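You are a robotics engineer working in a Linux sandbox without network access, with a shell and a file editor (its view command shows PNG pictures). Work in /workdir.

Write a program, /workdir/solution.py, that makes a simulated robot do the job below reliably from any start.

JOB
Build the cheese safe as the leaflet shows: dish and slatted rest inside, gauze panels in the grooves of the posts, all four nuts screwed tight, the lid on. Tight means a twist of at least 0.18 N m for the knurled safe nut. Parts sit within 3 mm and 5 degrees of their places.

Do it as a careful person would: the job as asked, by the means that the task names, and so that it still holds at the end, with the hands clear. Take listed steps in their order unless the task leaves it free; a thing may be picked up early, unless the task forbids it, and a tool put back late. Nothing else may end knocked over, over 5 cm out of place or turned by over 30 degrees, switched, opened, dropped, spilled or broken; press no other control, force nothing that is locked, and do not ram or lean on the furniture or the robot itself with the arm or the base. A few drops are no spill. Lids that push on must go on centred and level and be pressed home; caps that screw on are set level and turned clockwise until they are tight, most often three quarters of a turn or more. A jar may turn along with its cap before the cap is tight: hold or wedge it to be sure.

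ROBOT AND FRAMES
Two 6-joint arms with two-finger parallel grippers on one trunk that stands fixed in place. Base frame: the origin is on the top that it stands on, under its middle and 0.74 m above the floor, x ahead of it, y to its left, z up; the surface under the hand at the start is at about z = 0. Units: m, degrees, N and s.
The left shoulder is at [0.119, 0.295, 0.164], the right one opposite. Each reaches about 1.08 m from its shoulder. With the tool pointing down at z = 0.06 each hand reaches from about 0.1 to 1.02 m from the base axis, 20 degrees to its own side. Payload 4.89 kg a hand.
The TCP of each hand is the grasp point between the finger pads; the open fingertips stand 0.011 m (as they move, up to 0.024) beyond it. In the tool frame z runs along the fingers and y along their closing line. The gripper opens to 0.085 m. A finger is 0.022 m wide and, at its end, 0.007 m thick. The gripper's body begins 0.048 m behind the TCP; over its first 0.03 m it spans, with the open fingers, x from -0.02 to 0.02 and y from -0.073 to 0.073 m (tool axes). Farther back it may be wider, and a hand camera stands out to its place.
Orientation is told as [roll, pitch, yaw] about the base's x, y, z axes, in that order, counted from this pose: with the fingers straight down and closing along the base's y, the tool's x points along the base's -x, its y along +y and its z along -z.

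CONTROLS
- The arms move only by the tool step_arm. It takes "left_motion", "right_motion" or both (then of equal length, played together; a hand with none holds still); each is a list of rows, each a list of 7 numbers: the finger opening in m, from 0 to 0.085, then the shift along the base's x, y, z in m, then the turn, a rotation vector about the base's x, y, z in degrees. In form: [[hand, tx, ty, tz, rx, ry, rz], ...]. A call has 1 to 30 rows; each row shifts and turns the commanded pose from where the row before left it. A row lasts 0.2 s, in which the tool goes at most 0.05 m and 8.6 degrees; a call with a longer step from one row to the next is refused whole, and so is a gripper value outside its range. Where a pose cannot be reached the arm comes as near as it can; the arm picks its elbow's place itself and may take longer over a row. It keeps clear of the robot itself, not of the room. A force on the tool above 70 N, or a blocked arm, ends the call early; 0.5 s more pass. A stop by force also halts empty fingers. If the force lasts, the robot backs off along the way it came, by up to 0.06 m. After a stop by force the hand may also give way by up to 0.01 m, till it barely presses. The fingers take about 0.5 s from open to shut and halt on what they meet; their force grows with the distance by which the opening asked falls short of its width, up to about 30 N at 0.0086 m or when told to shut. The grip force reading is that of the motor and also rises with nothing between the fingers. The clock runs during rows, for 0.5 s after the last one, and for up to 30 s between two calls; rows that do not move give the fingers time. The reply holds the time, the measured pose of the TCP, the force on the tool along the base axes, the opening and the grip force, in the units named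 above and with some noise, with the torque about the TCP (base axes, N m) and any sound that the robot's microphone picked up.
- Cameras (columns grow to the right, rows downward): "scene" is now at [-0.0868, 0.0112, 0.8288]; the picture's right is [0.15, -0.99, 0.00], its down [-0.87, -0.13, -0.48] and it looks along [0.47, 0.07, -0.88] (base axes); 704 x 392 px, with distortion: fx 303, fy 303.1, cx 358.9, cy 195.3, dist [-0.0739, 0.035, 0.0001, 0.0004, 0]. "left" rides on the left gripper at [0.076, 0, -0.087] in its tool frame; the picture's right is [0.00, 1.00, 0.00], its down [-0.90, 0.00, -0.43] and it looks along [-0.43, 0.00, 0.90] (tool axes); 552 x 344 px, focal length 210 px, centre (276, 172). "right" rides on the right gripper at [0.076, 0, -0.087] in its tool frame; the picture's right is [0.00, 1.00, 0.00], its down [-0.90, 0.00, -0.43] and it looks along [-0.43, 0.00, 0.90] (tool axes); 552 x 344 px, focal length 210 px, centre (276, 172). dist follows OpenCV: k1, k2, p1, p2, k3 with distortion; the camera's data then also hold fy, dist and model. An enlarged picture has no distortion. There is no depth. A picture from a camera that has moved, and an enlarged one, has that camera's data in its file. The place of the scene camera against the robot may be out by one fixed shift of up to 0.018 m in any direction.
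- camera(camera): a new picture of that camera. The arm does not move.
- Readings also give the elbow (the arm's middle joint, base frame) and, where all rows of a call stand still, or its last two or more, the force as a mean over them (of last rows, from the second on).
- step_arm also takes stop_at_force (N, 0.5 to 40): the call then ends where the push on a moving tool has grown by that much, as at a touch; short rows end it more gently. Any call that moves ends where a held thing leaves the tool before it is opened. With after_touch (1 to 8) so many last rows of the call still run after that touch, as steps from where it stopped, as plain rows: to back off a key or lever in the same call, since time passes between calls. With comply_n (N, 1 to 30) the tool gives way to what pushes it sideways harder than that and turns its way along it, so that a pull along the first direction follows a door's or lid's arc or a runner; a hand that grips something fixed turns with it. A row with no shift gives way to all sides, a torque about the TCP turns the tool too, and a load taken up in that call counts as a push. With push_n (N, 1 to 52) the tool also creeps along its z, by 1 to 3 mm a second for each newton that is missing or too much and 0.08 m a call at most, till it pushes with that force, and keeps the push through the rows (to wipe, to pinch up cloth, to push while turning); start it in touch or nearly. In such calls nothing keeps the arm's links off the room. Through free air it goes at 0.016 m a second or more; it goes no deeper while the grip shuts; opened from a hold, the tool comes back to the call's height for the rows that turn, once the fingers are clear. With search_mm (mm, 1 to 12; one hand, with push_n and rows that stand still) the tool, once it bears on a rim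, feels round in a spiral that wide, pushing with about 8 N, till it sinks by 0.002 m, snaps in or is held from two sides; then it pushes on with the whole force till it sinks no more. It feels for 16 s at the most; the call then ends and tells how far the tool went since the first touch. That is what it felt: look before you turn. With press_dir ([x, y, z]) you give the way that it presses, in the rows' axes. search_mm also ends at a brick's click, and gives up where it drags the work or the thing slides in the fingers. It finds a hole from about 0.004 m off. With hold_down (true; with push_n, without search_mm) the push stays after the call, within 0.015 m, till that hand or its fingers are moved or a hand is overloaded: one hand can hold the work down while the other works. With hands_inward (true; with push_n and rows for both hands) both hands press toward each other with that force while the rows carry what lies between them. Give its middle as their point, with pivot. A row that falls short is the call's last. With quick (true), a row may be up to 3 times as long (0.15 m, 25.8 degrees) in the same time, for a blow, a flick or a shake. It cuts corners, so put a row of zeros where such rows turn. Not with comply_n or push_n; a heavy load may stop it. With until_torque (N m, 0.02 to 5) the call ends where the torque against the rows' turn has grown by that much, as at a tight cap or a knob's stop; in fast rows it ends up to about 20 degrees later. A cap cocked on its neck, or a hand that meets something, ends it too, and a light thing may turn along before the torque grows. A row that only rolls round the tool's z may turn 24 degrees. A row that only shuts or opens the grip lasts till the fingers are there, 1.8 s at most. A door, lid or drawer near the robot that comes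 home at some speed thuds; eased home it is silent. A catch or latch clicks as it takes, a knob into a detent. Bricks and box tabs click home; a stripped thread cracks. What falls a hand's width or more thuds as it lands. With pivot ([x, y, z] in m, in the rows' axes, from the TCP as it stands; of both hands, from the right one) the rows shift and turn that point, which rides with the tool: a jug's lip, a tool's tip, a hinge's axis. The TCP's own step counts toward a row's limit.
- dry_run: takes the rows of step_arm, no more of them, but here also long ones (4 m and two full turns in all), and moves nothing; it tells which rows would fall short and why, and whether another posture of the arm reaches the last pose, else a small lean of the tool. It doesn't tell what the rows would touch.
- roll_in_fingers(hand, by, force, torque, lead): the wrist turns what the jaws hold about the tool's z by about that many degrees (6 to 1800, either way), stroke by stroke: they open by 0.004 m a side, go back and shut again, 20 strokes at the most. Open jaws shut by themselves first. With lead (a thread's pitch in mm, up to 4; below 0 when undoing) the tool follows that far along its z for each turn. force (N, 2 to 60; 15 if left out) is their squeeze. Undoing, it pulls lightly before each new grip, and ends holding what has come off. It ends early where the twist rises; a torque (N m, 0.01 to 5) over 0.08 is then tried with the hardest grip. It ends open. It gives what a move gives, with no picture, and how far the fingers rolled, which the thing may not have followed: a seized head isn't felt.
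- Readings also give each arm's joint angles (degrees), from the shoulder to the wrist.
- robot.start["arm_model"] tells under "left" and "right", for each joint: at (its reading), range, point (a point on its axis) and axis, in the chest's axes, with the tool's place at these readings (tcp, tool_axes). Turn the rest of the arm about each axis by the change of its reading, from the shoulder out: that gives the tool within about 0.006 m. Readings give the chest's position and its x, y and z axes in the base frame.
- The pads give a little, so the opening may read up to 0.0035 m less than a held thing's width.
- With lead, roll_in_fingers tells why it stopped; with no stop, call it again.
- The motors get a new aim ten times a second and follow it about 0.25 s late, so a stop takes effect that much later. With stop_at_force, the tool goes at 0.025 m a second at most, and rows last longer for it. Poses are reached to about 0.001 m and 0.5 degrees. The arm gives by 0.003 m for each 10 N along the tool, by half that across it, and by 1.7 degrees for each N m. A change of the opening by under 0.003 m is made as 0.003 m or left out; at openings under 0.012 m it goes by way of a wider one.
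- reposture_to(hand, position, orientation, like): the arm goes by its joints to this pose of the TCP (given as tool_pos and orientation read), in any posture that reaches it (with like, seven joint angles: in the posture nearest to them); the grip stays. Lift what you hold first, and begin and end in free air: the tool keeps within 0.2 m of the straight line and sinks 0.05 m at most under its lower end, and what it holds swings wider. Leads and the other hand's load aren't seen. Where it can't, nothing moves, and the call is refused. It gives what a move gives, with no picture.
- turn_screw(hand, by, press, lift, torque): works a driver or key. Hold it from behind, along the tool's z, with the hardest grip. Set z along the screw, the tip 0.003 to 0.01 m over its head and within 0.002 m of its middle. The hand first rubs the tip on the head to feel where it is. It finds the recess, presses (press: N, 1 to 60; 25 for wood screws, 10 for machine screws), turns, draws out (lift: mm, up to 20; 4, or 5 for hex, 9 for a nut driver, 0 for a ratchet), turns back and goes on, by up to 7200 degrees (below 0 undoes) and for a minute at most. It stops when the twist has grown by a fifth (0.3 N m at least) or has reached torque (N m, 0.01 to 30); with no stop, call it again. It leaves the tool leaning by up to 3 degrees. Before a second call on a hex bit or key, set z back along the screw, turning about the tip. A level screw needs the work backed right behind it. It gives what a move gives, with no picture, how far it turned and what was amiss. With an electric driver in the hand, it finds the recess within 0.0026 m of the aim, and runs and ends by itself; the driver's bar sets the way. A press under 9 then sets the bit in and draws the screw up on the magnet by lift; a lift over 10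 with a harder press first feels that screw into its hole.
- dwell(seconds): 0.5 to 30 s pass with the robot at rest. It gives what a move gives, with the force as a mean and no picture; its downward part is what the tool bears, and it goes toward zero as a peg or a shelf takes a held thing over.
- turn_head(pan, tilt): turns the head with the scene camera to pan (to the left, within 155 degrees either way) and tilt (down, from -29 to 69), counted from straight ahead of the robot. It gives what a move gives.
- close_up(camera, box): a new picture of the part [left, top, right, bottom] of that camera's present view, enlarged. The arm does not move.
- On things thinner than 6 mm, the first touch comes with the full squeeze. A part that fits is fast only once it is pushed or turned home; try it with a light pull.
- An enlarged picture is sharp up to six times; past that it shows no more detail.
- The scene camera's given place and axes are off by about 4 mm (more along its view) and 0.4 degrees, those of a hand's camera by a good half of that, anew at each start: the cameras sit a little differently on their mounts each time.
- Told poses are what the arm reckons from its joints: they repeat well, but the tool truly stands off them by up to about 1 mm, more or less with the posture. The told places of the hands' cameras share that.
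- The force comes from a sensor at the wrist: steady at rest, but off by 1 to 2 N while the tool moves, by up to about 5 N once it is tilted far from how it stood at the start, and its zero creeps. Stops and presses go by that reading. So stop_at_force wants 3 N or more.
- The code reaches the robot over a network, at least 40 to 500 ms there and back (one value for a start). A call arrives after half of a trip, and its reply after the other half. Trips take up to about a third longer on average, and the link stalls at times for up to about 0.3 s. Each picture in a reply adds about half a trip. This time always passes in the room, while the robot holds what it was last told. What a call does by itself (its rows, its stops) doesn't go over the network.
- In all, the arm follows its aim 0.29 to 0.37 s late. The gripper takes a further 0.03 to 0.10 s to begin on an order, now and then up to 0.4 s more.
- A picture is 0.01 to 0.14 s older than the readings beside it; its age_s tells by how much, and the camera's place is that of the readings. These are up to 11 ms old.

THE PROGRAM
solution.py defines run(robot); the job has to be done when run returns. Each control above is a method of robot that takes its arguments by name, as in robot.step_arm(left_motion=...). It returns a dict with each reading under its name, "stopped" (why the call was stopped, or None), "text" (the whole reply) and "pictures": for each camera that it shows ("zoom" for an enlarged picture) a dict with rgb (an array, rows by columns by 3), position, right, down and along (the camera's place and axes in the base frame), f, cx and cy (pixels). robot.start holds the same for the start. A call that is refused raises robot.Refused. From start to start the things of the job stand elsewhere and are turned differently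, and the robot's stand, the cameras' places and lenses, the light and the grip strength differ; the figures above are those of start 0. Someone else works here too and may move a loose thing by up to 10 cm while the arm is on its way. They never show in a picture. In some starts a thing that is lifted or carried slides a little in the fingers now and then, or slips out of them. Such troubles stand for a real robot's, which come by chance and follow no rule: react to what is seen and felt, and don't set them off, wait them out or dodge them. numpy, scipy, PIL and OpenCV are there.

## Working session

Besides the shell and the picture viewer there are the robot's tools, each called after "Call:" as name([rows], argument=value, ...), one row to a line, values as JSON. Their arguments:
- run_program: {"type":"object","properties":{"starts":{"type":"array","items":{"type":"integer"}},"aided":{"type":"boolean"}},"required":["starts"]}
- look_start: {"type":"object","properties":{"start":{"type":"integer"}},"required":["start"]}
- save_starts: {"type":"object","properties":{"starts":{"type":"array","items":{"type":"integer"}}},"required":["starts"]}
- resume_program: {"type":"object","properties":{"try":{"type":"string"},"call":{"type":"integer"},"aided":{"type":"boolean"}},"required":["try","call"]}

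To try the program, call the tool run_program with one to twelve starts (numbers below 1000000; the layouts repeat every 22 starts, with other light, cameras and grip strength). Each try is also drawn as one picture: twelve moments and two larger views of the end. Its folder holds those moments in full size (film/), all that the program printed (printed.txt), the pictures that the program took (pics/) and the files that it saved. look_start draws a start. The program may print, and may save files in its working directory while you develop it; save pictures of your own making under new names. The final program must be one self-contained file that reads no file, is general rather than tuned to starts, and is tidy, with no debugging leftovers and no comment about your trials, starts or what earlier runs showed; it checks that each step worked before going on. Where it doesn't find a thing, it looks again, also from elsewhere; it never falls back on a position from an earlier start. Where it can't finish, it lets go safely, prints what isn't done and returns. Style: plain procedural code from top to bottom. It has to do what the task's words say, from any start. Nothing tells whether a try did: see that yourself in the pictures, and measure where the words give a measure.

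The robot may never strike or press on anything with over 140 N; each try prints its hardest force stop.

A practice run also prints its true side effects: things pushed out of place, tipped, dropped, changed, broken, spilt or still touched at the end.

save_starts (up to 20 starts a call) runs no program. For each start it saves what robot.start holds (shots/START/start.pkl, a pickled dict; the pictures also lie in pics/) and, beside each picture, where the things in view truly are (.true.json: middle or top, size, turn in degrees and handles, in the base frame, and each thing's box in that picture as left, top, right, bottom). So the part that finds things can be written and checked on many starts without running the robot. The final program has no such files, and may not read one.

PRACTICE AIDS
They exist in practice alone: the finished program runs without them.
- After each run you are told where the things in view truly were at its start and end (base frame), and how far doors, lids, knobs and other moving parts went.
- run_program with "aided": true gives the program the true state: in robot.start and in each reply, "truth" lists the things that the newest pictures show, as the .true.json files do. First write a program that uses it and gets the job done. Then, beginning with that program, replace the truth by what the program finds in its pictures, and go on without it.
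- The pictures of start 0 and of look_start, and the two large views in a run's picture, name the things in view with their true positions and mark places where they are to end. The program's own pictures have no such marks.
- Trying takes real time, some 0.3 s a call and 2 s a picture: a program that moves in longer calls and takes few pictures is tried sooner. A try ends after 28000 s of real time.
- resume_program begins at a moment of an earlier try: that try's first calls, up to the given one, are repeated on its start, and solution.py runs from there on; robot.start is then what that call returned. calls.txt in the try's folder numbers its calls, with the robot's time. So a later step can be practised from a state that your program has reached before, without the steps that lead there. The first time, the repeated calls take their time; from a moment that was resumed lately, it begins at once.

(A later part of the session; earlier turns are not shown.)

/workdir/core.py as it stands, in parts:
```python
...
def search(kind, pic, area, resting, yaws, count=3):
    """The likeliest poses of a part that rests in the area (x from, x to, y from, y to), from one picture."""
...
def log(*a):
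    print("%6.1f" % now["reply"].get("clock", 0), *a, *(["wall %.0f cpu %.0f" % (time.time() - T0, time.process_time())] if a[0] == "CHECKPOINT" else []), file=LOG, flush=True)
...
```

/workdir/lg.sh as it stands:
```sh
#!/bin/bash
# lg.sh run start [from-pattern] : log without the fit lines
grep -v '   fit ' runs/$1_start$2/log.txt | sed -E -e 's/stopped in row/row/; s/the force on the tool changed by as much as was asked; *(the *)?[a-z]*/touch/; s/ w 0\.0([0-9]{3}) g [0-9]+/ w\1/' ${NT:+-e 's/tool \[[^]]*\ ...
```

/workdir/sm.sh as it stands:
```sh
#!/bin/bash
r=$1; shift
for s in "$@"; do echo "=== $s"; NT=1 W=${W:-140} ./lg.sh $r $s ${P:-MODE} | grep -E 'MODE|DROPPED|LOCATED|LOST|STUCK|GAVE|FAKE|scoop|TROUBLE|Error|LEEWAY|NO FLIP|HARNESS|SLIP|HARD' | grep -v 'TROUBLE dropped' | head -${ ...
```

```bash
cd /workdir && NT=1 W=190 ./lg.sh 038 264 'post 7 done|post 4 done' | grep -v kept | head -120
```

```text
 267.7 CHECKPOINT post 4 done call 138 wall 1091 cpu 41
 269.2 plan post 5 cost 0.64 [0.0 0.0 116.0 | 0.0 0.0 90.0]
 269.2 plan post 5 cost 0.95 [-0.0 -4.2 117.5 | 0.0 15.0 -90.0]
 279.9 at grasp post 5 [-0.1 0.4 0.3 | 0.1 -0.0 -0.1] F [0.6, 0.6, 0.3] T [-0.08, 0.09, 0.05] w403
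 281.1 closed F [0.6, 0.3, 0.7] T [-0.04, 0.09, 0.03] w240
 288.9 side view [0.5 0.2 -0.3 | 0.1 -0.1 0.2] 0.70
 288.9 held post 5 [-0.1 -0.3 0.3 | 0.1 -0.0 0.2] 0.70 wide [-0.2 -0.3 0.4 | 0.1 -0.0 0.2] 0.65 
 291.5 side view [0.0 0.4 -0.2 | 0.1 -0.1 0.2] 0.69
 291.5 held post 5 [0.1 -0.0 -0.3 | -0.1 0.1 0.1] 0.75 wide [0.1 -0.0 -0.4 | -0.1 0.1 0.1] 0.74 
 291.5 lined up [0.4 -0.1 158.6 | 0.0 0.2 -0.2] safe [409.7 47.3 0.2 | -0.3 0.2 89.8]
 291.5 CHECKPOINT post 5 lined up call 157 wall 1203 cpu 45
 297.0 entry 144 radius 0.0018 True [0.1 -0.3 136.6 | 0.0 0.1 -0.2] F [-0.1, -1.1, 0.5] T [0.14, -0.1, 0.04] w240
 300.6 STOP row 6 (left hand): touch F [-0.9, -1.3, 2.1] T [0.17, -0.12, 0.01] w240 
 300.6 entry 121 radius 0.0018 False [0.3 -0.2 121.0 | 0.1 0.1 0.4] F [-0.9, -1.3, 2.1] T [0.17, -0.12, 0.01] w240
 309.3 entry 121 radius 0.0024 True [0.6 -0.7 114.0 | -0.2 -0.1 -0.2] F [-0.6, -0.6, 0.1] T [0.2, -0.1, 0.03] w240
 317.2 STOP row 8 (left hand): touch F [-0.7, -0.8, 1.2] T [0.11, -0.09, 0.04] w240 
 317.2 entry 5 radius 0.0018 False [0.9 0.5 1.3 | 0.2 -0.3 -0.1] F [-0.7, -0.8, 1.2] T [0.11, -0.09, 0.04] w240
 318.5 STOP row 4 (left hand): touch F [-0.5, -0.9, 1.4] T [0.12, -0.06, 0.05] w240 
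 318.5 seated [0.9 0.5 1.3 | 0.2 -0.3 -0.1] F [-0.5, -0.9, 1.4] T [0.12, -0.06, 0.05] w240
 321.9 placed post 5 [0.8 0.4 0.4 | 0.0 0.2 -0.0] 0.81
 321.9 CHECKPOINT post 5 done call 170 wall 1402 cpu 45
 323.6 plan post 6 cost 1.16 [-4.2 0.0 117.5 | 0.0 -15.0 0.0]
 338.2 at grasp post 6 [0.4 0.5 -0.3 | 0.2 0.0 0.2] F [-1.0, -1.3, 0.9] T [0.16, -0.14, 0.01] w403
 339.4 closed F [-0.9, -1.7, 0.9] T [0.21, -0.14, 0.03] w240
 349.0 side view [1.1 0.5 -0.7 | 0.2 -0.2 0.1] 0.67
 349.0 held post 6 [-1.0 -0.2 0.5 | -0.2 1.2 0.0] 0.64 wide [-1.7 -0.1 0.4 | -0.0 1.8 -0.0] 0.67 
 351.6 side view [1.0 0.4 -0.5 | 0.2 -0.2 0.1] 0.66
 351.6 held post 6 [-0.3 0.3 0.3 | 0.0 0.4 -0.2] 0.63 wide [-0.6 0.3 0.3 | 0.1 0.6 -0.2] 0.64 
 351.6 lined up [0.9 0.2 158.7 | -0.3 0.3 0.0] safe [409.4 46.7 -0.2 | -0.4 0.4 89.8]
 351.6 CHECKPOINT post 6 lined up call 190 wall 1546 cpu 49
 357.2 entry 144 radius 0.0018 True [0.4 1.8 136.1 | 0.2 0.1 -0.0] F [0.6, 1.6, 0.0] T [-0.22, 0.09, -0.02] w240
 360.5 STOP row 5 (left hand): touch F [1.1, 1.2, 0.6] T [-0.18, 0.12, -0.04] w240 
 360.5 entry 121 radius 0.0018 False [1.7 0.2 121.4 | -0.3 -0.2 0.0] F [1.1, 1.2, 0.6] T [-0.18, 0.12, -0.04] w240
 369.4 entry 121 radius 0.0024 True [0.5 0.4 113.8 | -0.1 0.0 0.1] F [0.9, 1.7, -0.5] T [-0.17, 0.11, -0.03] w240
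 377.1 STOP row 7 (left hand): touch F [1.3, 1.5, 0.5] T [-0.24, 0.19, -0.03] w240 
 377.1 entry 5 radius 0.0018 False [-0.1 0.5 1.5 | 0.4 -0.2 0.0] F [1.3, 1.5, 0.5] T [-0.24, 0.19, -0.03] w240
 378.4 STOP row 4 (left hand): touch F [0.7, 1.3, 0.7] T [-0.18, 0.13, -0.03] w240 
 378.4 seated [-0.1 0.5 1.5 | 0.4 -0.2 0.0] F [0.7, 1.3, 0.7] T [-0.18, 0.13, -0.03] w240
 381.8 placed post 6 [-0.4 0.5 1.2 | -0.1 -0.0 -0.1] 0.66
 381.8 CHECKPOINT post 6 done call 203 wall 1845 cpu 49
 383.5 plan post 7 cost 1.69 [-8.3 0.0 117.6 | 0.0 28.0 180.0]
 383.5 plan post 7 cost 1.69 [-0.0 -8.3 117.6 | 0.0 28.0 -90.0]
 395.3 at grasp post 7 [0.2 -0.6 0.5 | 0.1 -0.2 0.1] F [0.4, 1.0, 0.4] T [-0.1, 0.07, 0.09] w403
 396.5 closed F [0.5, 1.4, 0.9] T [-0.03, 0.06, 0.07] w240
 404.0 side view [1.0 0.6 -0.5 | 0.1 -0.2 -0.1] 0.69
 404.0 held post 7 [0.3 0.1 0.5 | 0.2 0.3 0.1] 0.44 wide [-1.3 0.0 2.8 | -0.1 0.3 -0.0] 0.63 SLID
 406.7 side view [1.2 0.8 -0.7 | 0.1 -0.1 -0.1] 0.69
 406.7 held post 7 [0.1 0.1 0.1 | 0.0 -0.1 0.0] 0.67 wide [0.1 0.1 0.1 | 0.0 -0.1 0.0] 0.66 
 406.7 lined up [0.3 0.7 158.1 | 0.1 -0.1 -0.1] safe [409.1 47.1 -0.7 | -0.2 0.2 90.2]
 406.7 CHECKPOINT post 7 lined up call 222 wall 2015 cpu 53
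 412.3 entry 144 radius 0.0018 True [-0.4 0.8 137.9 | -0.0 -0.1 -0.1] F [1.2, 1.0, -0.7] T [-0.18, 0.18, -0.09] w240
 415.7 STOP row 5 (left hand): touch F [1.0, 1.5, -0.5] T [-0.34, 0.11, -0.06] w240 
 415.7 entry 121 radius 0.0018 False [-0.0 0.7 121.0 | 0.1 -0.1 -0.1] F [1.0, 1.5, -0.5] T [-0.34, 0.11, -0.06] w240
 424.5 entry 121 radius 0.0024 True [-0.3 0.8 113.8 | 0.2 0.0 -0.0] F [1.3, 1.1, -1.4] T [-0.24, 0.19, -0.09] w240
 432.3 STOP row 8 (left hand): touch F [1.0, 0.7, 0.4] T [-0.22, 0.18, -0.08] w240 
 432.3 entry 5 radius 0.0018 False [-0.0 0.1 1.1 | 0.2 -0.1 0.4] F [1.0, 0.7, 0.4] T [-0.22, 0.18, -0.08] w240
 433.6 STOP row 4 (left hand): touch F [1.5, 1.1, 0.4] T [-0.22, 0.24, -0.11] w240 
 433.6 seated [-0.1 0.1 1.1 | 0.2 -0.1 0.4] F [1.5, 1.1, 0.4] T [-0.22, 0.24, -0.11] w240
 437.0 placed post 7 [-0.4 0.4 0.5 | -0.0 -0.0 0.1] 0.88
 437.0 CHECKPOINT post 7 done call 235 wall 2239 cpu 54
 438.8 plan long 1 cost 0.93 [-4.5 0.0 117.8 | 0.0 -15.0 0.0]
 446.8 at grasp long 1 [0.2 -0.8 0.2 | -0.0 -0.3 0.1] F [-1.0, -0.4, 1.0] T [0.04, -0.14, 0.02] w224
 447.9 closed F [-1.5, -0.8, 2.1] T [-0.05, -0.14, -0.01] w061
 460.2 side view [1.4 1.1 -1.1 | 0.2 -0.1 0.0] 0.70
 460.2 held long 1 [-0.8 0.1 -1.4 | 0.0 -0.4 0.1] 0.61 wide [-0.8 0.2 -1.7 | 0.0 -0.5 0.0] 0.63 
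 463.0 side view [1.1 1.1 -1.0 | 0.2 -0.1 0.1] 0.69
 463.0 held long 1 [0.5 -0.0 -0.3 | 0.1 -0.1 0.0] 0.58 wide [0.6 -0.0 -0.4 | 0.1 -0.1 0.0] 0.58 
 463.0 lined up [1.0 0.8 125.4 | 0.2 -0.2 -0.0] safe [409.3 47.2 -0.6 | -0.2 0.2 90.0]
 463.0 CHECKPOINT long 1 lined up call 254 wall 2384 cpu 57
 466.1 corner [-0.5 -0.2 -0. ] post [0.3 0.3 0. ] 0.81 end -1.0
 478.8 swung True [0.4 -0.2 104.2 | -0.1 -0.1 0.1] F [0.5, 3.1, 0.2] T [-0.18, 0.09, -0.02] w061
 481.4 in grooves True [0.5 -0.7 91.2 | -0.0 -0.0 0.2] F [1.0, 3.6, 1.1] T [-0.03, 0.08, 0.0] w061
 487.8 STOP row 5 (left hand): touch F [0.8, 1.1, 0.7] T [-0.21, 0.11, -0.01] w061 
 487.8 seated [0.2 0.3 3.9 | 0.3 -0.0 0.1] F [0.8, 1.1, 0.7] T [-0.21, 0.11, -0.01] w061
 496.2 STOP row 5 (left hand): touch F [1.2, 1.0, 1.0] T [-0.22, 0.17, -0.04] w061 
 496.2 seated [0.1 0.1 3.6 | -0.2 0.1 -0.4] F [1.2, 1.0, 1.0] T [-0.22, 0.17, -0.04] w061
 510.8 side view [0.7 0.4 -0.2 | 0.1 -0.1 0.1] 0.69
 510.8 held long 1 [-0.4 0.0 0.4 | 0.1 0.0 -0.0] 0.63 wide [-0.5 -0.0 0.4 | 0.1 0.1 0.0] 0.62 
 513.5 side view [0.6 1.0 -0.4 | 0.2 -0.1 0.1] 0.69
 513.5 held long 1 [0.1 0.6 -0.1 | -0.0 0.1 0.1] 0.63 wide [0.1 0.6 -0.1 | -0.0 0.1 0.1] 0.62 
 513.5 lined up [0.9 1.0 125.2 | 0.4 -0.1 0.1] safe [409.5 47.3 -0.5 | -0.2 0.2 90.1]
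 513.5 CHECKPOINT long 1 lined up call 275 wall 2907 cpu 60
 516.7 corner [-0.  -0.5  0. ] post [ 0.2 -0.2  0. ] 0.76 end -1.0
 529.4 swung True [0.6 0.2 103.8 | 0.1 -0.1 0.3] F [1.1, 1.1, -0.4] T [-0.16, 0.19, -0.05] w061
 532.0 in grooves True [0.2 -0.6 91.6 | -0.4 0.1 -0.3] F [0.7, 1.2, 0.0] T [-0.18, 0.11, -0.03] w061
 538.2 STOP row 4 (left hand): touch F [0.8, 0.2, 0.9] T [-0.09, 0.12, -0.04] w061 
 538.2 seated [-0.0 0.3 3.4 | -0.0 0.0 0.2] F [0.8, 0.2, 0.9] T [-0.09, 0.12, -0.04] w061
 546.6 STOP row 5 (left hand): touch F [0.5, 0.6, 0.5] T [-0.25, 0.09, -0.02] w061 
 546.6 seated [0.9 1.1 3.3 | 0.4 -0.2 -0.1] F [0.5, 0.6, 0.5] T [-0.25, 0.09, -0.02] w061
 561.2 side view [0.8 0.7 -0.4 | 0.1 -0.2 0.1] 0.69
 561.2 held long 1 [-0.6 0.1 -0.2 | -0.2 -0.0 -0.2] 0.64 wide [-0.7 0.2 -0.3 | -0.2 -0.0 -0.2] 0.63 
 564.0 side view [1.2 0.7 -0.7 | 0.2 -0.2 0.1] 0.69
 564.0 held long 1 [-0.5 0.1 -0.2 | -0.0 0.0 0.0] 0.62 wide [-0.5 0.1 -0.3 | -0.0 0.0 0.0] 0.61 
 564.0 lined up [0.9 1.5 125.0 | 0.2 -0.1 0.2] safe [409.0 46.8 -0.4 | -0.2 0.3 90.1]
 564.0 CHECKPOINT long 1 lined up call 296 wall 3481 cpu 62
 567.1 corner [-0.8 -0.5 -0. ] post [0.1 0.1 0. ] 0.74 end -1.0
 579.9 swung True [-1.2 0.0 103.9 | -0.2 0.5 -0.1] F [0.2, 1.2, -0.5] T [-0.2, 0.05, -0.01] w061
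 582.5 in grooves True [-0.3 -0.0 91.3 | -0.0 0.0 0.3] F [0.3, 2.2, 0.3] T [-0.13, 0.03, -0.01] w061
 588.7 STOP row 4 (left hand): touch F [1.3, 1.5, 0.9] T [-0.23, 0.14, -0.03] w061 
 588.7 seated [-0.2 -0.5 4.1 | -0.0 -0.2 -0.2] F [1.3, 1.5, 0.9] T [-0.23, 0.14, -0.03] w061
 597.0 STOP row 5 (left hand): touch F [-0.3, 1.0, 0.8] T [-0.22, 0.03, 0.04] w061 
 597.0 seated [0.3 0.3 3.6 | -0.1 -0.2 -0.1] F [-0.3, 1.0, 0.8] T [-0.22, 0.03, 0.04] w061
 611.6 side view [0.5 1.0 -0.0 | 0.2 -0.2 0.1] 0.70
 611.6 held long 1 [0.1 0.7 0.6 | 0.2 0.0 0.0] 0.63 wide [0.1 0.6 0.8 | 0.2 0.0 0.0] 0.62 
 614.6 side view [0.6 0.6 -0.1 | 0.2 -0.2 0.1] 0.68
 614.6 held long 1 [-0.2 -0.2 -0.6 | -0.0 -0.1 -0.1] 0.61 wide [-0.2 -0.2 -0.7 | -0.0 -0.1 -0.1] 0.61 
 614.6 lined up [1.5 0.5 125.5 | -0.3 -0.2 -0.1] safe [408.3 47.1 -0.6 | -0.2 0.3 90.1]
 614.6 CHECKPOINT long 1 lined up call 317 wall 3951 cpu 64
 617.6 corner [0.1 0.2 0. ] post [ 0.1  0.7 -0. ] 0.88 end -1.0
 630.4 swung True [0.6 0.7 103.8 | 0.3 -0.0 0.1] F [0.5, 1.2, 0.0] T [-0.17, 0.08, -0.02] w061
 633.0 in grooves True [0.1 -0.4 91.1 | -0.2 0.2 0.1] F [0.4, 1.4, 0.4] T [-0.18, 0.04, -0.01] w061
 639.3 STOP row 5 (left hand): touch F [0.2, 1.3, 1.1] T [-0.14, 0.05, 0.0] w061 
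 639.3 seated [0.5 -0.0 4.0 | -0.1 -0.1 -0.2] F [0.2, 1.3, 1.1] T [-0.14, 0.05, 0.0] w061
 647.7 STOP row 5 (left hand): touch F [0.0, 0.8, 1.2] T [-0.22, 0.04, -0.01] w061 
 647.7 seated [0.8 0.3 3.5 | 0.1 -0.3 0.1] F [0.0, 0.8, 1.2] T [-0.22, 0.04, -0.01] w061
 662.3 side view [0.8 0.7 -0.5 | 0.1 -0.2 0.1] 0.68
 662.3 held long 1 [-0.1 0.6 -0.1 | 0.0 -0.1 0.1] 0.63 wide [-0.1 0.7 -0.1 | 0.0 -0.2 0.1] 0.62 
 665.1 side view [0.7 0.8 -0.5 | 0.2 -0.2 0.2] 0.69
 665.1 held long 1 [0.2 -0.2 -0.3 | -0.1 -0.1 -0.1] 0.61 wide [0.2 -0.2 -0.4 | -0.1 -0.1 -0.1] 0.61 
 665.1 lined up [0.5 1.1 125.4 | 0.3 0.1 -0.0] safe [408.4 47.0 -0.5 | -0.3 0.3 90.1]
```

```bash
cd /workdir && NT=1 W=170 ./lg.sh 038 257 'SLIP post' | grep -v kept | grep -v option | head -70
```

```text
 374.2 SLIP post 7 F [-0.5, 0.4, -0.1] T [-0.06, -0.08, -0.03] w000 row 10 (left hand): the held thing left the tool; None
 374.2 TROUBLE the post 7 slipped out of the fingers
 374.2 CHECKPOINT trouble post 7 call 214 wall 1681 cpu 51
 390.0 inspected post 7 2 [171.2 388.2 11.7 | 4.5 77.7 2.3] 0.60 hunt [0.57 0.32 0.27]
 405.2 plan post 7 cost 1.69 [-17.0 0.0 109.9 | 0.0 -65.0 0.0]
 414.0 at grasp post 7 [-0.6 0.4 0.3 | -0.1 0.1 0.1] F [-0.3, 0.4, 0.7] T [-0.06, -0.07, 0.01] w399
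 415.1 closed F [-1.0, -0.2, 0.6] T [0.0, -0.14, 0.0] w240
 426.5 STOP row 13 (left hand): touch [228.6 -38.2 110.1 | -0.6 -65.1 -44.3] F [1.0, 0.4, 0.7] T [-0.07, -0.07, -0.06] w240 
 436.1 inspected post 7 2 [240.0 -50.9 -0.2 | -0.2 -0.7 -45.3] 0.69 hunt [0.34 0.28 0.26]
 443.6 plan post 7 cost 0.33 [0.0 0.0 116.0 | 0.0 0.0 0.0]
 450.5 at grasp post 7 [0.1 -0.2 0.0 | -0.1 -0.0 -0.1] F [-0.1, 0.1, 0.6] T [-0.02, -0.02, 0.0] w405
 451.6 closed F [0.1, 0.4, 0.4] T [-0.04, -0.02, -0.01] w240
 457.6 side view [-0.1 2.7 -0.2 | 0.1 -0.0 -0.1] 0.60
 457.6 held post 7 [-0.6 0.0 -0.1 | 0.1 0.3 0.0] 0.60 wide [-0.8 0.1 -0.1 | 0.1 0.5 0.0] 0.58 
 460.1 side view [-0.0 2.5 -0.3 | 0.2 -0.1 -0.1] 0.61
 460.1 held post 7 [0.2 0.1 -0.3 | 0.0 0.0 0.0] 0.59 wide [0.2 0.1 -0.3 | 0.0 0.0 0.0] 0.58 
 460.1 lined up [0.9 0.6 158.6 | -0.0 0.0 0.1] safe [410.1 -52.1 -0.5 | -0.1 0.2 90.1]
 460.1 CHECKPOINT post 7 lined up call 268 wall 2175 cpu 71
 465.3 entry 144 radius 0.0018 True [0.6 0.2 137.0 | -0.0 0.2 -0.4] F [-0.2, 1.3, 0.9] T [0.14, -0.04, -0.01] w240
 468.6 STOP row 5 (left hand): touch F [-0.7, 0.9, 1.0] T [-0.01, -0.06, 0.0] w240 
 468.6 entry 121 radius 0.0018 False [0.8 -0.0 121.7 | 0.1 -0.3 0.1] F [-0.7, 0.9, 1.0] T [-0.01, -0.06, 0.0] w240
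 477.2 entry 121 radius 0.0024 True [0.5 0.7 113.8 | -0.1 0.0 0.1] F [-0.6, -0.3, 0.2] T [-0.01, -0.09, 0.0] w240
 484.7 STOP row 6 (left hand): touch F [-0.3, 0.4, 0.0] T [-0.06, 0.01, -0.02] w240 
 484.7 entry 5 radius 0.0018 False [-0.5 0.4 1.9 | -0.0 -0.1 -0.0] F [-0.3, 0.4, 0.0] T [-0.06, 0.01, -0.02] w240
 486.1 STOP row 4 (left hand): touch F [0.2, 0.7, 0.7] T [-0.08, -0.02, -0.03] w240 
 486.1 seated [0.2 -0.1 1.5 | -0.0 -0.1 -0.0] F [0.2, 0.7, 0.7] T [-0.08, -0.02, -0.03] w240
 489.3 placed post 7 [-0.5 -0.2 0.9 | -0.1 0.0 0.2] 0.74
 489.3 CHECKPOINT post 7 done call 281 wall 2454 cpu 72
 490.9 plan long 1 cost 0.95 [-4.5 0.0 117.8 | 0.0 -15.0 0.0]
 503.2 at grasp long 1 [0.2 -0.2 0.2 | -0.1 -0.0 0.4] F [-0.5, 0.3, 0.4] T [-0.06, -0.07, -0.03] w225
 504.3 closed F [-0.5, 0.4, 0.6] T [-0.08, -0.1, -0.01] w060
 516.4 side view [0.1 2.1 0.1 | 0.1 -0.1 -0.0] 0.60
 516.4 held long 1 [-0.8 -0.1 -0.5 | 0.1 -0.3 0.1] 0.58 wide [-0.8 -0.0 -0.7 | 0.0 -0.4 0.0] 0.59 
 519.0 side view [0.3 2.5 0.1 | 0.1 -0.1 -0.0] 0.60
 519.0 held long 1 [-0.3 -0.0 -0.1 | -0.0 -0.0 0.1] 0.57 wide [-0.3 -0.0 -0.1 | -0.0 -0.0 0.1] 0.55 
 519.0 lined up [0.8 -0.1 124.8 | -0.1 -0.2 -0.1] safe [410.1 -52.5 -1.0 | -0.1 0.3 90.2]
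 519.0 CHECKPOINT long 1 lined up call 300 wall 2603 cpu 76
 521.8 corner [-0.5  0.7 -0. ] post [0.1 0.  0. ] 0.86 end -1.0
 534.3 swung True [-0.4 0.1 103.7 | -0.1 0.2 0.3] F [0.0, 0.3, 0.3] T [-0.04, -0.04, 0.01] w060
 536.8 in grooves True [0.4 0.6 91.6 | 0.3 0.0 -0.2] F [-0.1, 0.3, 0.5] T [0.02, -0.02, 0.03] w060
 542.7 STOP row 3 (left hand): touch F [0.5, 0.4, 0.9] T [0.0, 0.0, 0.0] w060 
 542.7 seated [0.1 -0.7 3.2 | -0.2 -0.1 -0.0] F [0.5, 0.4, 0.9] T [0.0, 0.0, 0.0] w060
 551.1 STOP row 6 (left hand): touch F [0.1, 0.0, 0.3] T [-0.1, -0.03, 0.03] w060 
 551.1 seated [1.2 0.6 3.2 | 0.1 -0.4 0.0] F [0.1, 0.0, 0.3] T [-0.1, -0.03, 0.03] w060
 565.4 side view [0.3 2.4 0.2 | 0.1 -0.1 -0.1] 0.60
 565.4 held long 1 [-0.4 -0.4 0.2 | 0.0 -0.2 -0.1] 0.58 wide [-0.3 -0.3 0.2 | 0.0 -0.2 -0.1] 0.56 
 567.8 side view [0.4 2.5 0.3 | 0.1 -0.1 -0.0] 0.60
 567.8 held long 1 [-0.0 0.0 -0.0 | -0.1 -0.1 0.0] 0.56 wide [-0.0 0.0 -0.1 | -0.1 -0.1 0.0] 0.56 
 567.8 lined up [-1.0 -0.5 125.4 | -0.1 0.3 -0.1] safe [410.1 -53.0 -1.2 | -0.1 0.3 90.3]
 567.8 CHECKPOINT long 1 lined up call 321 wall 3191 cpu 79
 570.6 corner [ 0.   0.2 -0. ] post [ 0.2 -0.1  0. ] 0.82 end -1.0
 583.2 swung True [0.4 0.7 103.6 | -0.1 0.3 0.2] F [0.2, 0.0, -0.2] T [0.0, 0.02, 0.0] w060
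 585.7 in grooves True [0.5 0.7 91.4 | 0.1 -0.3 0.3] F [0.0, 0.4, 0.4] T [0.07, -0.03, 0.02] w060
 591.8 STOP row 4 (left hand): touch F [0.1, -0.3, 0.8] T [0.04, -0.03, 0.05] w060 
 591.8 seated [-0.4 -0.2 3.2 | -0.3 0.1 -0.1] F [0.1, -0.3, 0.8] T [0.04, -0.03, 0.05] w060
 600.0 STOP row 5 (left hand): touch F [0.2, 0.2, 0.8] T [-0.11, -0.05, 0.01] w060 
 600.0 seated [0.4 0.3 3.1 | 0.1 -0.3 -0.1] F [0.2, 0.2, 0.8] T [-0.11, -0.05, 0.01] w060
 614.4 side view [0.5 2.2 0.5 | 0.1 -0.1 -0.1] 0.59
 614.4 held long 1 [-0.3 -0.3 -0.0 | -0.0 -0.0 -0.1] 0.56 wide [-0.4 -0.3 -0.1 | -0.0 -0.0 -0.1] 0.54 
 617.0 side view [0.4 2.4 0.5 | 0.2 -0.1 -0.1] 0.59
 617.0 held long 1 [0.1 -0.1 -0.2 | -0.1 -0.1 0.1] 0.56 wide [0.1 -0.1 -0.3 | -0.1 -0.2 0.1] 0.56 
 617.0 lined up [1.2 -0.1 125.2 | -0.3 -0.1 -0.0] safe [409.8 -53.2 -1.3 | -0.1 0.3 90.3]
 617.0 CHECKPOINT long 1 lined up call 342 wall 3706 cpu 81
 619.9 corner [-0.6  0.4 -0. ] post [-0.4 -0.   0. ] 0.74 end -1.0
 632.4 swung True [0.3 -0.5 104.3 | -0.3 -0.3 -0.1] F [0.0, 0.4, -0.2] T [-0.01, -0.01, -0.01] w060
 634.9 in grooves True [0.3 0.1 90.2 | 0.0 0.2 0.4] F [0.2, 0.0, 0.6] T [0.08, -0.02, -0.01] w060
 640.9 STOP row 4 (left hand): touch F [0.3, -0.4, 0.6] T [0.01, -0.04, 0.01] w060 
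 640.9 seated [-0.1 0.4 3.5 | 0.1 0.1 -0.1] F [0.3, -0.4, 0.6] T [0.01, -0.04, 0.01] w060
 649.2 STOP row 5 (left hand): touch F [-0.1, -0.2, 0.6] T [-0.07, -0.08, 0.03] w060 
 649.2 seated [0.2 0.6 3.4 | 0.1 -0.0 -0.1] F [-0.1, -0.2, 0.6] T [-0.07, -0.08, 0.03] w060
```

```bash
cd /workdir && cat > t38.py <<'EOF'
import glob,re,collections,numpy as np,sys
S=collections.defaultdict(list); P=collections.defaultdict(list)
for f in sorted(sum([glob.glob('runs/%s_start*/log.txt'%r) for r in sys.argv[1:]],[])):
    kind=None; first=False
    for l in open(f):
        m=re.search(r'CHECKPOINT (\w+).* lined up',l)
        if m: kind=m.group(1); first=True
        m=re.search(r'seated \[(\S+) (\S+) (\S+)',l)
        if m and first: S[kind].append((float(m.group(3)),f[5:17])); first=False
        m=re.search(r'placed (\w+)[ \d]* \[(\S+) (\S+) (\S+) \| (\S+) (\S+) (\S+)\] (\S+)',l)
        if m: P[m.group(1)].append([float(x) for x in m.groups()[1:]]+[f[5:17]])
for k,v in S.items():
    z=np.array([a for a,_ in v]); print(k,len(z),np.percentile(z,[0,5,25,50,75,95,100]).round(1),[(a,b) for a,b in v if a>2.6][:30])
print()
for k,v in P.items():
    a=np.array([x[:7] for x in v]); print(k,len(a),'z',np.percentile(a[:,2],[0,5,50,95,100]).round(1),'xy',np.percentile(np.hypot(a[:,0],a[:,1]),[50,95,100]).round(1),'share',np.percentile(a[:,6],[0,5,50]).round(2))
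    print('    ',[x for x in v if np.linalg.norm(x[:3])>2.6 or x[6]<0.42][:12])
EOF
python3 t38.py 026 030 038
```

```text
dish 33 [-1.8 -1.6 -0.9 -0.7 -0.6  0.1  0.4] []
rest 32 [-1.7 -1.5 -1.3 -1.1 -1.  -0.5  0.4] []
post 123 [-1.  -0.5  0.4  0.8  1.2  1.7  2.2] []
long 92 [0.4 0.8 1.2 2.2 3.7 4.1 5.1] [(3.6, '038_start254'), (3.8, '038_start254'), (4.0, '038_start254'), (3.7, '038_start254'), (4.0, '038_start254'), (3.8, '038_start254'), (3.2, '038_start254'), (3.4, '038_start254'), (3.1, '038_start254'), (3.0, '038_start255'), (5.1, '038_start255'), (4.4, '038_start255'), (4.9, '038_start255'), (4.6, '038_start255'), (4.0, '038_start255'), (3.2, '038_start257'), (3.2, '038_start257'), (3.5, '038_start257'), (3.3, '038_start257'), (3.6, '038_start257'), (3.1, '038_start257'), (3.8, '038_start257'), (3.4, '038_start257'), (3.6, '038_start257'), (3.7, '038_start257'), (3.6, '038_start257'), (3.5, '038_start257'), (3.4, '038_start258'), (3.2, '038_start258'), (3.3, '038_start258')]
short 52 [-0.8  0.1  0.8  1.2  2.   3.4  3.5] [(2.9, '030_start233'), (3.4, '030_start236'), (3.0, '030_start240'), (3.5, '038_start256'), (3.4, '038_start256'), (3.0, '038_start256'), (3.4, '038_start260')]
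frame 24 [-0.8 -0.3  0.1  0.4  1.   1.5  1.7] []
nut 100 [-7.2 -5.8  0.6  1.   1.4  2.   5.7] [(3.1, '026_start181'), (5.7, '038_start260')]
lid 22 [-0.4 -0.4 -0.1  0.   0.2  0.5  0.7] []

dish 33 z [-1.6 -1.5 -0.9  0.6  1. ] xy [0.3 0.8 1.1] share [0.55 0.56 0.67]
     []
rest 32 z [-1.6 -1.5 -1.3 -1.  -0.8] xy [0.3 0.7 0.7] share [0.46 0.5  0.6 ]
     []
post 123 z [-0.7 -0.5  0.3  0.9  1.3] xy [0.5 0.9 1.1] share [0.55 0.58 0.69]
     []
long 54 z [0.1 0.3 1.2 1.5 1.6] xy [0.5 1.6 2.2] share [0.33 0.42 0.65]
     [[-0.4, 0.3, 1.2, 0.0, -0.0, 0.1, 0.4, '026_start177'], [-0.2, -0.5, 0.8, -0.0, 0.0, -0.3, 0.33, '030_start236']]
short 49 z [0.3 0.6 0.9 1.4 1.5] xy [0.5 1.6 1.9] share [0.41 0.48 0.71]
     [[-0.2, -0.0, 1.4, -0.1, -0.0, -0.1, 0.41, '030_start236']]
frame 24 z [-0.8 -0.7  0.   0.4  1.1] xy [0.4 0.8 1. ] share [0.6 0.6 0.7]
     []
nut 207 z [-4.9 -0.9  0.5  1.5  2.5] xy [0.4 1.1 1.4] share [0.18 0.24 0.69]
     [[-0.3, -0.5, 1.1, 0.0, -0.1, -0.0, 0.25, '026_start183'], [0.0, 0.4, -4.6, -0.0, -0.0, -0.0, 0.49, '026_start183'], [0.3, 0.6, 1.6, -0.2, 0.5, -0.0, 0.19, '026_start183'], [0.9, 0.6, 0.9, -0.0, 0.2, -0.0, 0.24, '026_start183'], [0.1, 0.4, -4.9, -0.0, 0.0, 0.0, 0.48, '026_start183'], [-0.4, 0.6, 1.3, -0.2, -0.5, 0.0, 0.19, '026_start183'], [0.2, -0.9, 1.8, 0.1, -0.1, 0.0, 0.25, '026_start183'], [-0.2, -0.2, -4.6, 0.0, -0.0, -0.0, 0.49, '026_start183'], [-0.0, 0.4, 0.5, -0.6, 0.0, -0.0, 0.18, '026_start183'], [0.6, -0.3, 0.9, 0.1, -0.1, 0.0, 0.24, '026_start183'], [0.1, 0.4, -4.7, -0.0, 0.0, -0.0, 0.49, '026_start183'], [-0.1, 0.8, 1.7, -0.6, -0.0, -0.0, 0.2, '026_start183']]
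lid 22 z [-0.4 -0.2  0.1  0.5  0.6] xy [0.4 0.8 1. ] share [0.7  0.7  0.73]
     []
```

```bash
cd /workdir && P=. N=40 ./sm.sh 038 254 255 256 258 260 262 263 265 | cut -c1-170; NT=1 W=170 ./lg.sh 038 259 'SLIP rest' | grep -v kept | head -70
```

```text
=== 254
 420.7 LEEWAY 0.004
 796.5 TROUBLE the long 1 did not go in
 883.0 scoop plan long 1 cost 2.30 [-97.9 0.0 54.5 | 180.0 -90.0 0.0] under [498.6 521.9 32.0 | -55.0 6.5 -1.6] lift [ 0.01  -0.044  0.096]
 899.1 scooped F [-5.6, 0.5, -2.8] T [-0.32, -0.4, 0.63] w300
 903.9 TROUBLE the fingers did not get hold of the long 1
 946.1 scoop plan long 1 cost 2.65 [-97.9 0.0 70.8 | 180.0 -90.0 0.0] under [487.9 500.4 33.7 | -55.0 6.1 -3.2] lift [ 0.008 -0.044  0.095]
 962.2 scooped F [-5.2, 1.5, -2.3] T [-0.35, -0.37, 0.59] w300
=== 255
 378.8 SLIP post 6 F [0.9, 0.6, 0.4] T [-0.09, 0.11, -0.02] w000 row 6 (left hand): the held thing left the tool;  None
 378.8 TROUBLE the post 6 slipped out of the fingers
 912.2 TROUBLE the long 0 did not go in
=== 256
 787.7 SLIP frame F [0.1, 0.2, -0.5] T [-0.02, -0.01, 0.01] w000 row 6 (right hand): the held thing left the tool; None
 787.7 TROUBLE the frame slipped out of the fingers
=== 258
=== 260
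1102.7 TROUBLE the nut 1 is not where it was
1317.4 TROUBLE the nut 1 did not go in
1325.3 STOP HARD row 8 (right hand): the arm was blocked (forearm on something outside); the commanded pose is now the measured one F [-2.0,
=== 262
 591.1 SLIP long 0 F [0.2, 0.5, 0.4] T [-0.07, 0.07, -0.04] w000 row 19 (left hand): the held thing left the tool; None
 591.1 TROUBLE the long 0 slipped out of the fingers
1359.9 SLIP nut 2 F [0.0, -1.1, 0.4] T [0.13, 0.0, -0.05] w000 row 7 (right hand): the held thing left the tool; None
1359.9 TROUBLE the nut 2 slipped out of the fingers
=== 263
=== 265
 203.5 SLIP rest F [-0.1, 0.0, -0.2] T [-0.02, -0.01, 0.01] w000 row 24 (left hand): the held thing left the tool; None
 203.5 TROUBLE the rest slipped out of the fingers
 203.5 CHECKPOINT trouble rest call 92 wall 778 cpu 34
 215.4 spots []
 215.4 option [607.2 144.1 47.7 | -27.7 -59.0 147.7] 0.17 gap -28.2
 215.4 inspected rest 2 [607.2 144.1 47.7 | -27.7 -59.0 147.7] 0.17 hunt [0.2  0.2  0.17]
 215.4 option [584.9 127.7 84.8 | 27.7 -63.1 171.7] 0.12 gap -3.5
 215.4 inspected rest 2 [584.9 127.7 84.8 | 27.7 -63.1 171.7] 0.12 hunt [0.2  0.2  0.17]
 215.4 option [614.0 169.2 66.1 | -117.0 6.8 -151.0] 0.00 gap -42.6
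 215.4 inspected rest 2 [614.0 169.2 66.1 | -117.0 6.8 -151.0] 0.00 hunt [0.2  0.2  0.17]
 226.1 spots []
 226.1 option [664.5 140.1 48.7 | -170.9 2.1 -152.6] 0.00 gap -92.7
 226.1 inspected rest 2 [664.5 140.1 48.7 | -170.9 2.1 -152.6] 0.00 hunt [0.34 0.27 0.26]
 226.1 option [648.6 149.8 87.3 | 146.8 -81.9 -27.7] 0.00 gap -47.0
 226.1 inspected rest 2 [648.6 149.8 87.3 | 146.8 -81.9 -27.7] 0.00 hunt [0.34 0.27 0.26]
 226.1 option [630.2 175.0 66.9 | 113.9 -12.6 45.5] 0.00 gap -55.3
 226.1 inspected rest 2 [630.2 175.0 66.9 | 113.9 -12.6 45.5] 0.00 hunt [0.34 0.27 0.26]
 237.4 spots []
 237.4 option [671.0 31.1 40.7 | -0.1 -24.0 117.3] 0.00 gap -85.9
 237.4 inspected rest 2 [671.0 31.1 40.7 | -0.1 -24.0 117.3] 0.00 hunt [0.15 0.13 0.11]
 237.4 option [629.0 -34.6 63.8 | 6.3 -81.5 173.8] 0.17 gap -19.4
 237.4 inspected rest 2 [629.0 -34.6 63.8 | 6.3 -81.5 173.8] 0.17 hunt [0.15 0.13 0.11]
 237.4 option [646.7 18.6 40.8 | -1.8 -24.2 117.5] 0.00 gap -60.9
 237.4 inspected rest 2 [646.7 18.6 40.8 | -1.8 -24.2 117.5] 0.00 hunt [0.15 0.13 0.11]
 247.6 spots []
 247.6 option [200.7 189.6 112.2 | 7.5 84.4 97.8] 0.23 gap -8.8
 247.6 inspected rest 2 [200.7 189.6 112.2 | 7.5 84.4 97.8] 0.23 hunt [0.09 0.07 0.07]
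 247.6 option [418.1 20.0 43.7 | -26.0 -40.6 -144.0] 0.26 gap -15.1
 247.6 inspected rest 2 [418.1 20.0 43.7 | -26.0 -40.6 -144.0] 0.26 hunt [0.09 0.07 0.07]
 247.6 option [201.9 192.3 88.1 | 53.7 80.5 143.9] 0.32 gap -14.4
 247.6 inspected rest 2 [201.9 192.3 88.1 | 53.7 80.5 143.9] 0.32 hunt [0.09 0.07 0.07]
 259.2 option [203.8 192.1 87.9 | 71.8 78.7 161.1] 0.02 gap -14.6
 259.2 option [262.8 213.0 84.2 | -154.7 -79.7 64.1] 0.07 gap -11.9
 259.2 inspected rest 2 [262.8 213.0 84.2 | -154.7 -79.7 64.1] 0.07 hunt [-0.02 -0.04 -0.08]
 271.8 spots []
 271.8 option [351.9 -190.1 91.5 | 49.3 -88.2 40.6] 0.25 gap -7.0
 271.8 inspected rest 2 [351.9 -190.1 91.5 | 49.3 -88.2 40.6] 0.25 hunt [0.06 0.06 0.04]
 271.8 option [419.9 13.5 36.1 | -49.8 -1.9 -90.8] 0.23 gap -13.4
 271.8 inspected rest 2 [419.9 13.5 36.1 | -49.8 -1.9 -90.8] 0.23 hunt [0.06 0.06 0.04]
 271.8 option [347.3 -177.9 116.6 | 53.8 -82.8 34.6] 0.20 gap 5.1
 271.8 inspected rest 2 [347.3 -177.9 116.6 | 53.8 -82.8 34.6] 0.20 hunt [0.06 0.06 0.04]
 284.1 spots []
 284.1 option [645.9 204.5 39.9 | 46.6 -37.3 57.8] 0.00 gap -53.8
 284.1 inspected rest 2 [645.9 204.5 39.9 | 46.6 -37.3 57.8] 0.00 hunt [0.35 0.33 0.31]
 284.1 option [637.8 172.2 99.4 | 169.0 54.1 -75.6] 0.30 gap -22.4
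 284.1 inspected rest 2 [637.8 172.2 99.4 | 169.0 54.1 -75.6] 0.30 hunt [0.35 0.33 0.31]
 284.1 option [615.1 223.1 24.1 | 57.1 -14.1 37.1] 0.00 gap -37.0
 284.1 inspected rest 2 [615.1 223.1 24.1 | 57.1 -14.1 37.1] 0.00 hunt [0.35 0.33 0.31]
 294.4 option [640.9 171.7 92.2 | 165.7 62.0 -78.8] 0.07 gap -21.4
 294.4 option [653.3 190.1 58.4 | 64.5 -65.3 50.9] 0.00 gap -58.0
 294.4 inspected rest 2 [640.9 171.7 92.2 | 165.7 62.0 -78.8] 0.07 hunt [0.32 0.3  0.26]
 305.6 spots []
 305.6 option [172.1 237.1 159.0 | 47.7 -86.2 170.5] 0.15 gap -13.2
 305.6 inspected rest 2 [172.1 237.1 159.0 | 47.7 -86.2 170.5] 0.15 hunt [0.08 0.08 0.07]
 305.6 option [167.9 226.6 131.5 | 12.3 -84.8 -154.0] 0.05 gap -8.9
 305.6 inspected rest 2 [167.9 226.6 131.5 | 12.3 -84.8 -154.0] 0.05 hunt [0.08 0.08 0.07]
 305.6 option [201.2 299.4 150.4 | 103.5 2.7 -43.1] 0.37 gap -13.8
 305.6 inspected rest 2 [201.2 299.4 150.4 | 103.5 2.7 -43.1] 0.37 hunt [0.08 0.08 0.07]
 317.6 option [200.4 306.7 149.8 | 98.7 3.0 -36.9] 0.06 gap -8.5
 317.6 option [194.1 311.1 170.2 | 146.4 83.6 146.6] 0.13 gap -11.9
 317.6 inspected rest 2 [194.1 311.1 170.2 | 146.4 83.6 146.6] 0.13 hunt [-0.04 -0.05 -0.06]
 333.4 spots []
 333.4 option [561.0 -378.6 -9.0 | -13.1 -0.6 -158.6] 0.08 gap -18.7
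 333.4 inspected rest 2 [561.0 -378.6 -9.0 | -13.1 -0.6 -158.6] 0.08 hunt [0.13 0.13 0.08]
 333.4 option [542.3 -333.0 52.2 | -109.3 -0.8 -159.9] 0.10 gap -16.7
 333.4 inspected rest 2 [542.3 -333.0 52.2 | -109.3 -0.8 -159.9] 0.10 hunt [0.13 0.13 0.08]
 333.4 option [552.1 -328.2 70.4 | 172.0 -51.5 89.0] 0.06 gap -19.7
 333.4 inspected rest 2 [552.1 -328.2 70.4 | 172.0 -51.5 89.0] 0.06 hunt [0.13 0.13 0.08]
 350.2 spots []
 350.2 option [249.6 231.5 60.1 | -96.3 24.3 177.5] 0.31 gap -15.5
```

```bash
cd /workdir && diff <(sed -n '/^def aim/,$p' src_030/f_hand.py) <(sed -n '/^def aim/,$p' src/f_hand.py) | cut -c1-200 | head -150; python3 t38.py 030 | head -8 | cut -c1-100;  python3 t38.py 038 | head -8| cut -c1-100
```

```text
53a54,86
> def green_tip(pic, stile):
>     """How far the lower corner of a panel's green end shows off its thought place, along and across the panel."""
>     cell = 0.0001
>     xs, ys = np.arange(-0.01, 0.006, cell), np.arange(-0.009, 0.009, cell)
>     uv = project(pic, apply(stile, np.dstack([*np.meshgrid(xs, ys, indexing="ij"), np.zeros((len(xs), len(ys)))])))
>     red, shown = sample(tints(pic)[..., 1], uv), in_frame(uv, 1)
>     paint, wood = np.percentile(red[shown], (10, 85)) if shown.mean() > 0.3 else (0, 0)
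>     _, labels = cv2.connectedComponents(np.uint8((red < (paint + wood) / 2) & shown))
>     green = (labels == labels[10, len(ys) // 2]) & (labels > 0)
>     tip = np.count_nonzero(green.sum(1) * cell > 0.004)
>     near_tip = green[tip - 9:tip - 3]
>     if wood - paint < 0.2 or not 10 < tip < len(xs) - 3 or near_tip.sum(1).max() * cell > 0.0085:
>         return np.zeros(3)
>     across = ys[near_tip.nonzero()[1]].mean()
>     is_end = shown[tip + 2, len(ys) // 2] and apply(inverse(stile), camera_of(pic)[:3, 3])[0] > xs[tip] + 0.002
>     return np.array([(xs[tip] + 0.0005) * is_end, across, 0])
> 
> 
> def sight_corner(hand, place, corner, entry):
>     """Corrects where the held panel is thought to be, from one close picture of its corner and of the post under it."""
>     held, safe = now["held"][hand], things["safe"]["pose"]
>     end, mouth = np.sign(corner[0]), apply(place, corner + np.sign(corner[0]) * 0.0075 * X + entry * Z)
>     stile = things[held["name"]]["pose"] @ pose(corner, yaw=90 - 90 * end)
>     pic = picture(hand, apply(safe, mouth + 0.02 * np.array(list(itertools.product((-1, 1), (-1, 1), (0, 1))))))
>     post, share = fit("safe", safe, [pic], (0.001, 0.001, 0.0002, 0.01, 0.01, 0.01), ignore=["safe"],
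>                       keep=lambda points: (np.abs(points - mouth) < (0.014, 0.014, 0.002)).all(1))
>     error = stile[:3, :3] @ green_tip(pic, stile) - (post - safe)[:3, 3] * (share > GOOD)
>     log("corner", np.round(1e3 * stile[:3, :3] @ green_tip(pic, stile) @ (safe @ place)[:3, :3], 1), "post", np.round(1e3 * (post - safe)[:3, 3] @ (safe @ place)[:3, :3], 1), "%.2f" % share, "end", 
>     keep_pics("stuck", [pic])  # dev
>     things[held["name"]]["pose"] = shifted(things[held["name"]]["pose"], error * (1, 1, 0))
>     held["pose"] = inverse(tool(hand)) @ things[held["name"]]["pose"]
> 
> 
57c90
<     It feels from side to side as it goes.
---
>     Each corner feels from side to side as it goes; after a miss, the second one tries to one side.
62c95
<     tilt = np.degrees(0.005 / abs(corner[0]))
---
>     tilt = np.degrees(0.0035 / abs(corner[0]))
64,65c97,99
<     def held_at(inset, depth, slope, sway):
<         part = pose(corner + (-end * inset, sway, entry - depth), turn(end * slope * Y)) @ pose(-corner)
---
>     def held_at(inset, depth, slope, near=0.0, far=0.0):
>         R = turn(np.degrees((near - far) / (2 * corner[0])) * Z) @ turn(end * slope * Y)
>         part = pose(corner + (-end * inset, near, entry - depth), R) @ pose(-corner)
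68,73c102,114
<     sways = 0.002 * np.sin(np.arange(1, 25) * np.pi / 4)
<     first = [held_at(0.0022, depth, tilt, sway) for depth, sway in zip(np.linspace(-0.0015, 0.005, 24), sways)]
<     over = [held_at(inset, 0.005, tilt, 0) for inset in (0.001, 0, -0.0008, -0.0015)]
<     second = [held_at(-0.0015, 0.005 + 0.002 * t, tilt * (1 - t), sway) for t, sway in zip(np.linspace(0.2, 1, 24), sways)]
<     down = [held_at(inset, 0.008, 0, 0) for inset in (-0.0008, 0)]
<     ok = send(hand, line(tool(hand), held_at(0.0022, -0.003, tilt, 0), 0.005) + first + over + second + down, still=1, stop_at_force=8.0)
---
>     send(hand, line(tool(hand), held_at(0.002, -0.004, tilt), 0.005))
>     sight_corner(hand, place, corner, entry)
>     sways = np.sin(np.arange(1, 25) * np.pi / 4)
>     first = [held_at(0.002, depth, tilt, 0.0017 * sway) for depth, sway in zip(np.linspace(-0.002, 0.0045, 24), sways)]
>     over = [held_at(inset, 0.005, tilt) for inset in (0.001, 0, -0.001, -0.0017)]
>     if not send(hand, first + over, still=0, stop_at_force=8.0):
>         log("first corner False", show(miss(hand, place)), state(hand))
>         return False
>     aside = (0, 0.0015, -0.0015, 0.0028, -0.0028, 0)[held["misses"]]
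>     held["misses"] += 1
>     second = [held_at(-0.0017, 0.005 + 0.001 * t, tilt * (1 - t), 0, aside + 0.002 * sway) for t, sway in zip(np.linspace(0.05, 0.85, 24), sways)]
>     down = [held_at(-0.0008, 0.007, 0), held_at(0, 0.008, 0)]
>     ok = send(hand, second + down, still=1, stop_at_force=8.0)
77,78d117
<     if not ok:  # dev
<         keep_pics("stuck", [picture(hand, bounds("safe", things["safe"]["pose"], 0.008)), picture(OTHER[hand], bounds(things[held["name"]]["kind"], things[held["name"]]["pose"], 0.015))])  # dev
dish 10 [-1.  -1.  -0.9 -0.6 -0.3 -0.1  0. ] []
rest 10 [-1.5 -1.5 -1.3 -1.1 -1.1 -0.5 -0.2] []
post 35 [-0.1  0.   0.4  0.8  1.2  1.6  2.2] []
long 16 [0.9 1.  1.3 1.4 1.8 2.5 2.6] []
short 15 [-0.1  0.   0.6  1.7  2.6  3.1  3.4] [(2.9, '030_start233'), (3.4, '030_start236'), (3.0, '
frame 7 [-0.2 -0.1  0.2  0.4  1.   1.3  1.4] []
nut 27 [0.1 0.3 0.6 1.  1.2 1.5 1.6] []
lid 7 [-0.2 -0.2 -0.   0.2  0.2  0.4  0.4] []
dish 12 [-0.9 -0.8 -0.8 -0.6 -0.6 -0.1  0.2] []
rest 11 [-1.5 -1.4 -1.2 -1.1 -1.  -0.8 -0.7] []
post 44 [-0.8 -0.5  0.2  0.6  0.9  1.6  2.1] []
long 56 [0.4 0.9 3.1 3.6 4.  4.4 5.1] [(3.6, '038_start254'), (3.8, '038_start254'), (4.0, '038_star
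short 19 [-0.8  0.   0.8  1.4  2.6  3.4  3.5] [(3.5, '038_start256'), (3.4, '038_start256'), (3.0, '
frame 8 [-0.3 -0.2  0.   0.5  0.8  1.3  1.5] []
nut 33 [0.4 0.6 0.9 1.2 1.4 2.2 5.7] [(5.7, '038_start260')]
lid 8 [-0.4 -0.4 -0.2 -0.   0.1  0.5  0.7] []
run 038: full batch 254-265 dev build, started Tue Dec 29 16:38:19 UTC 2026
```

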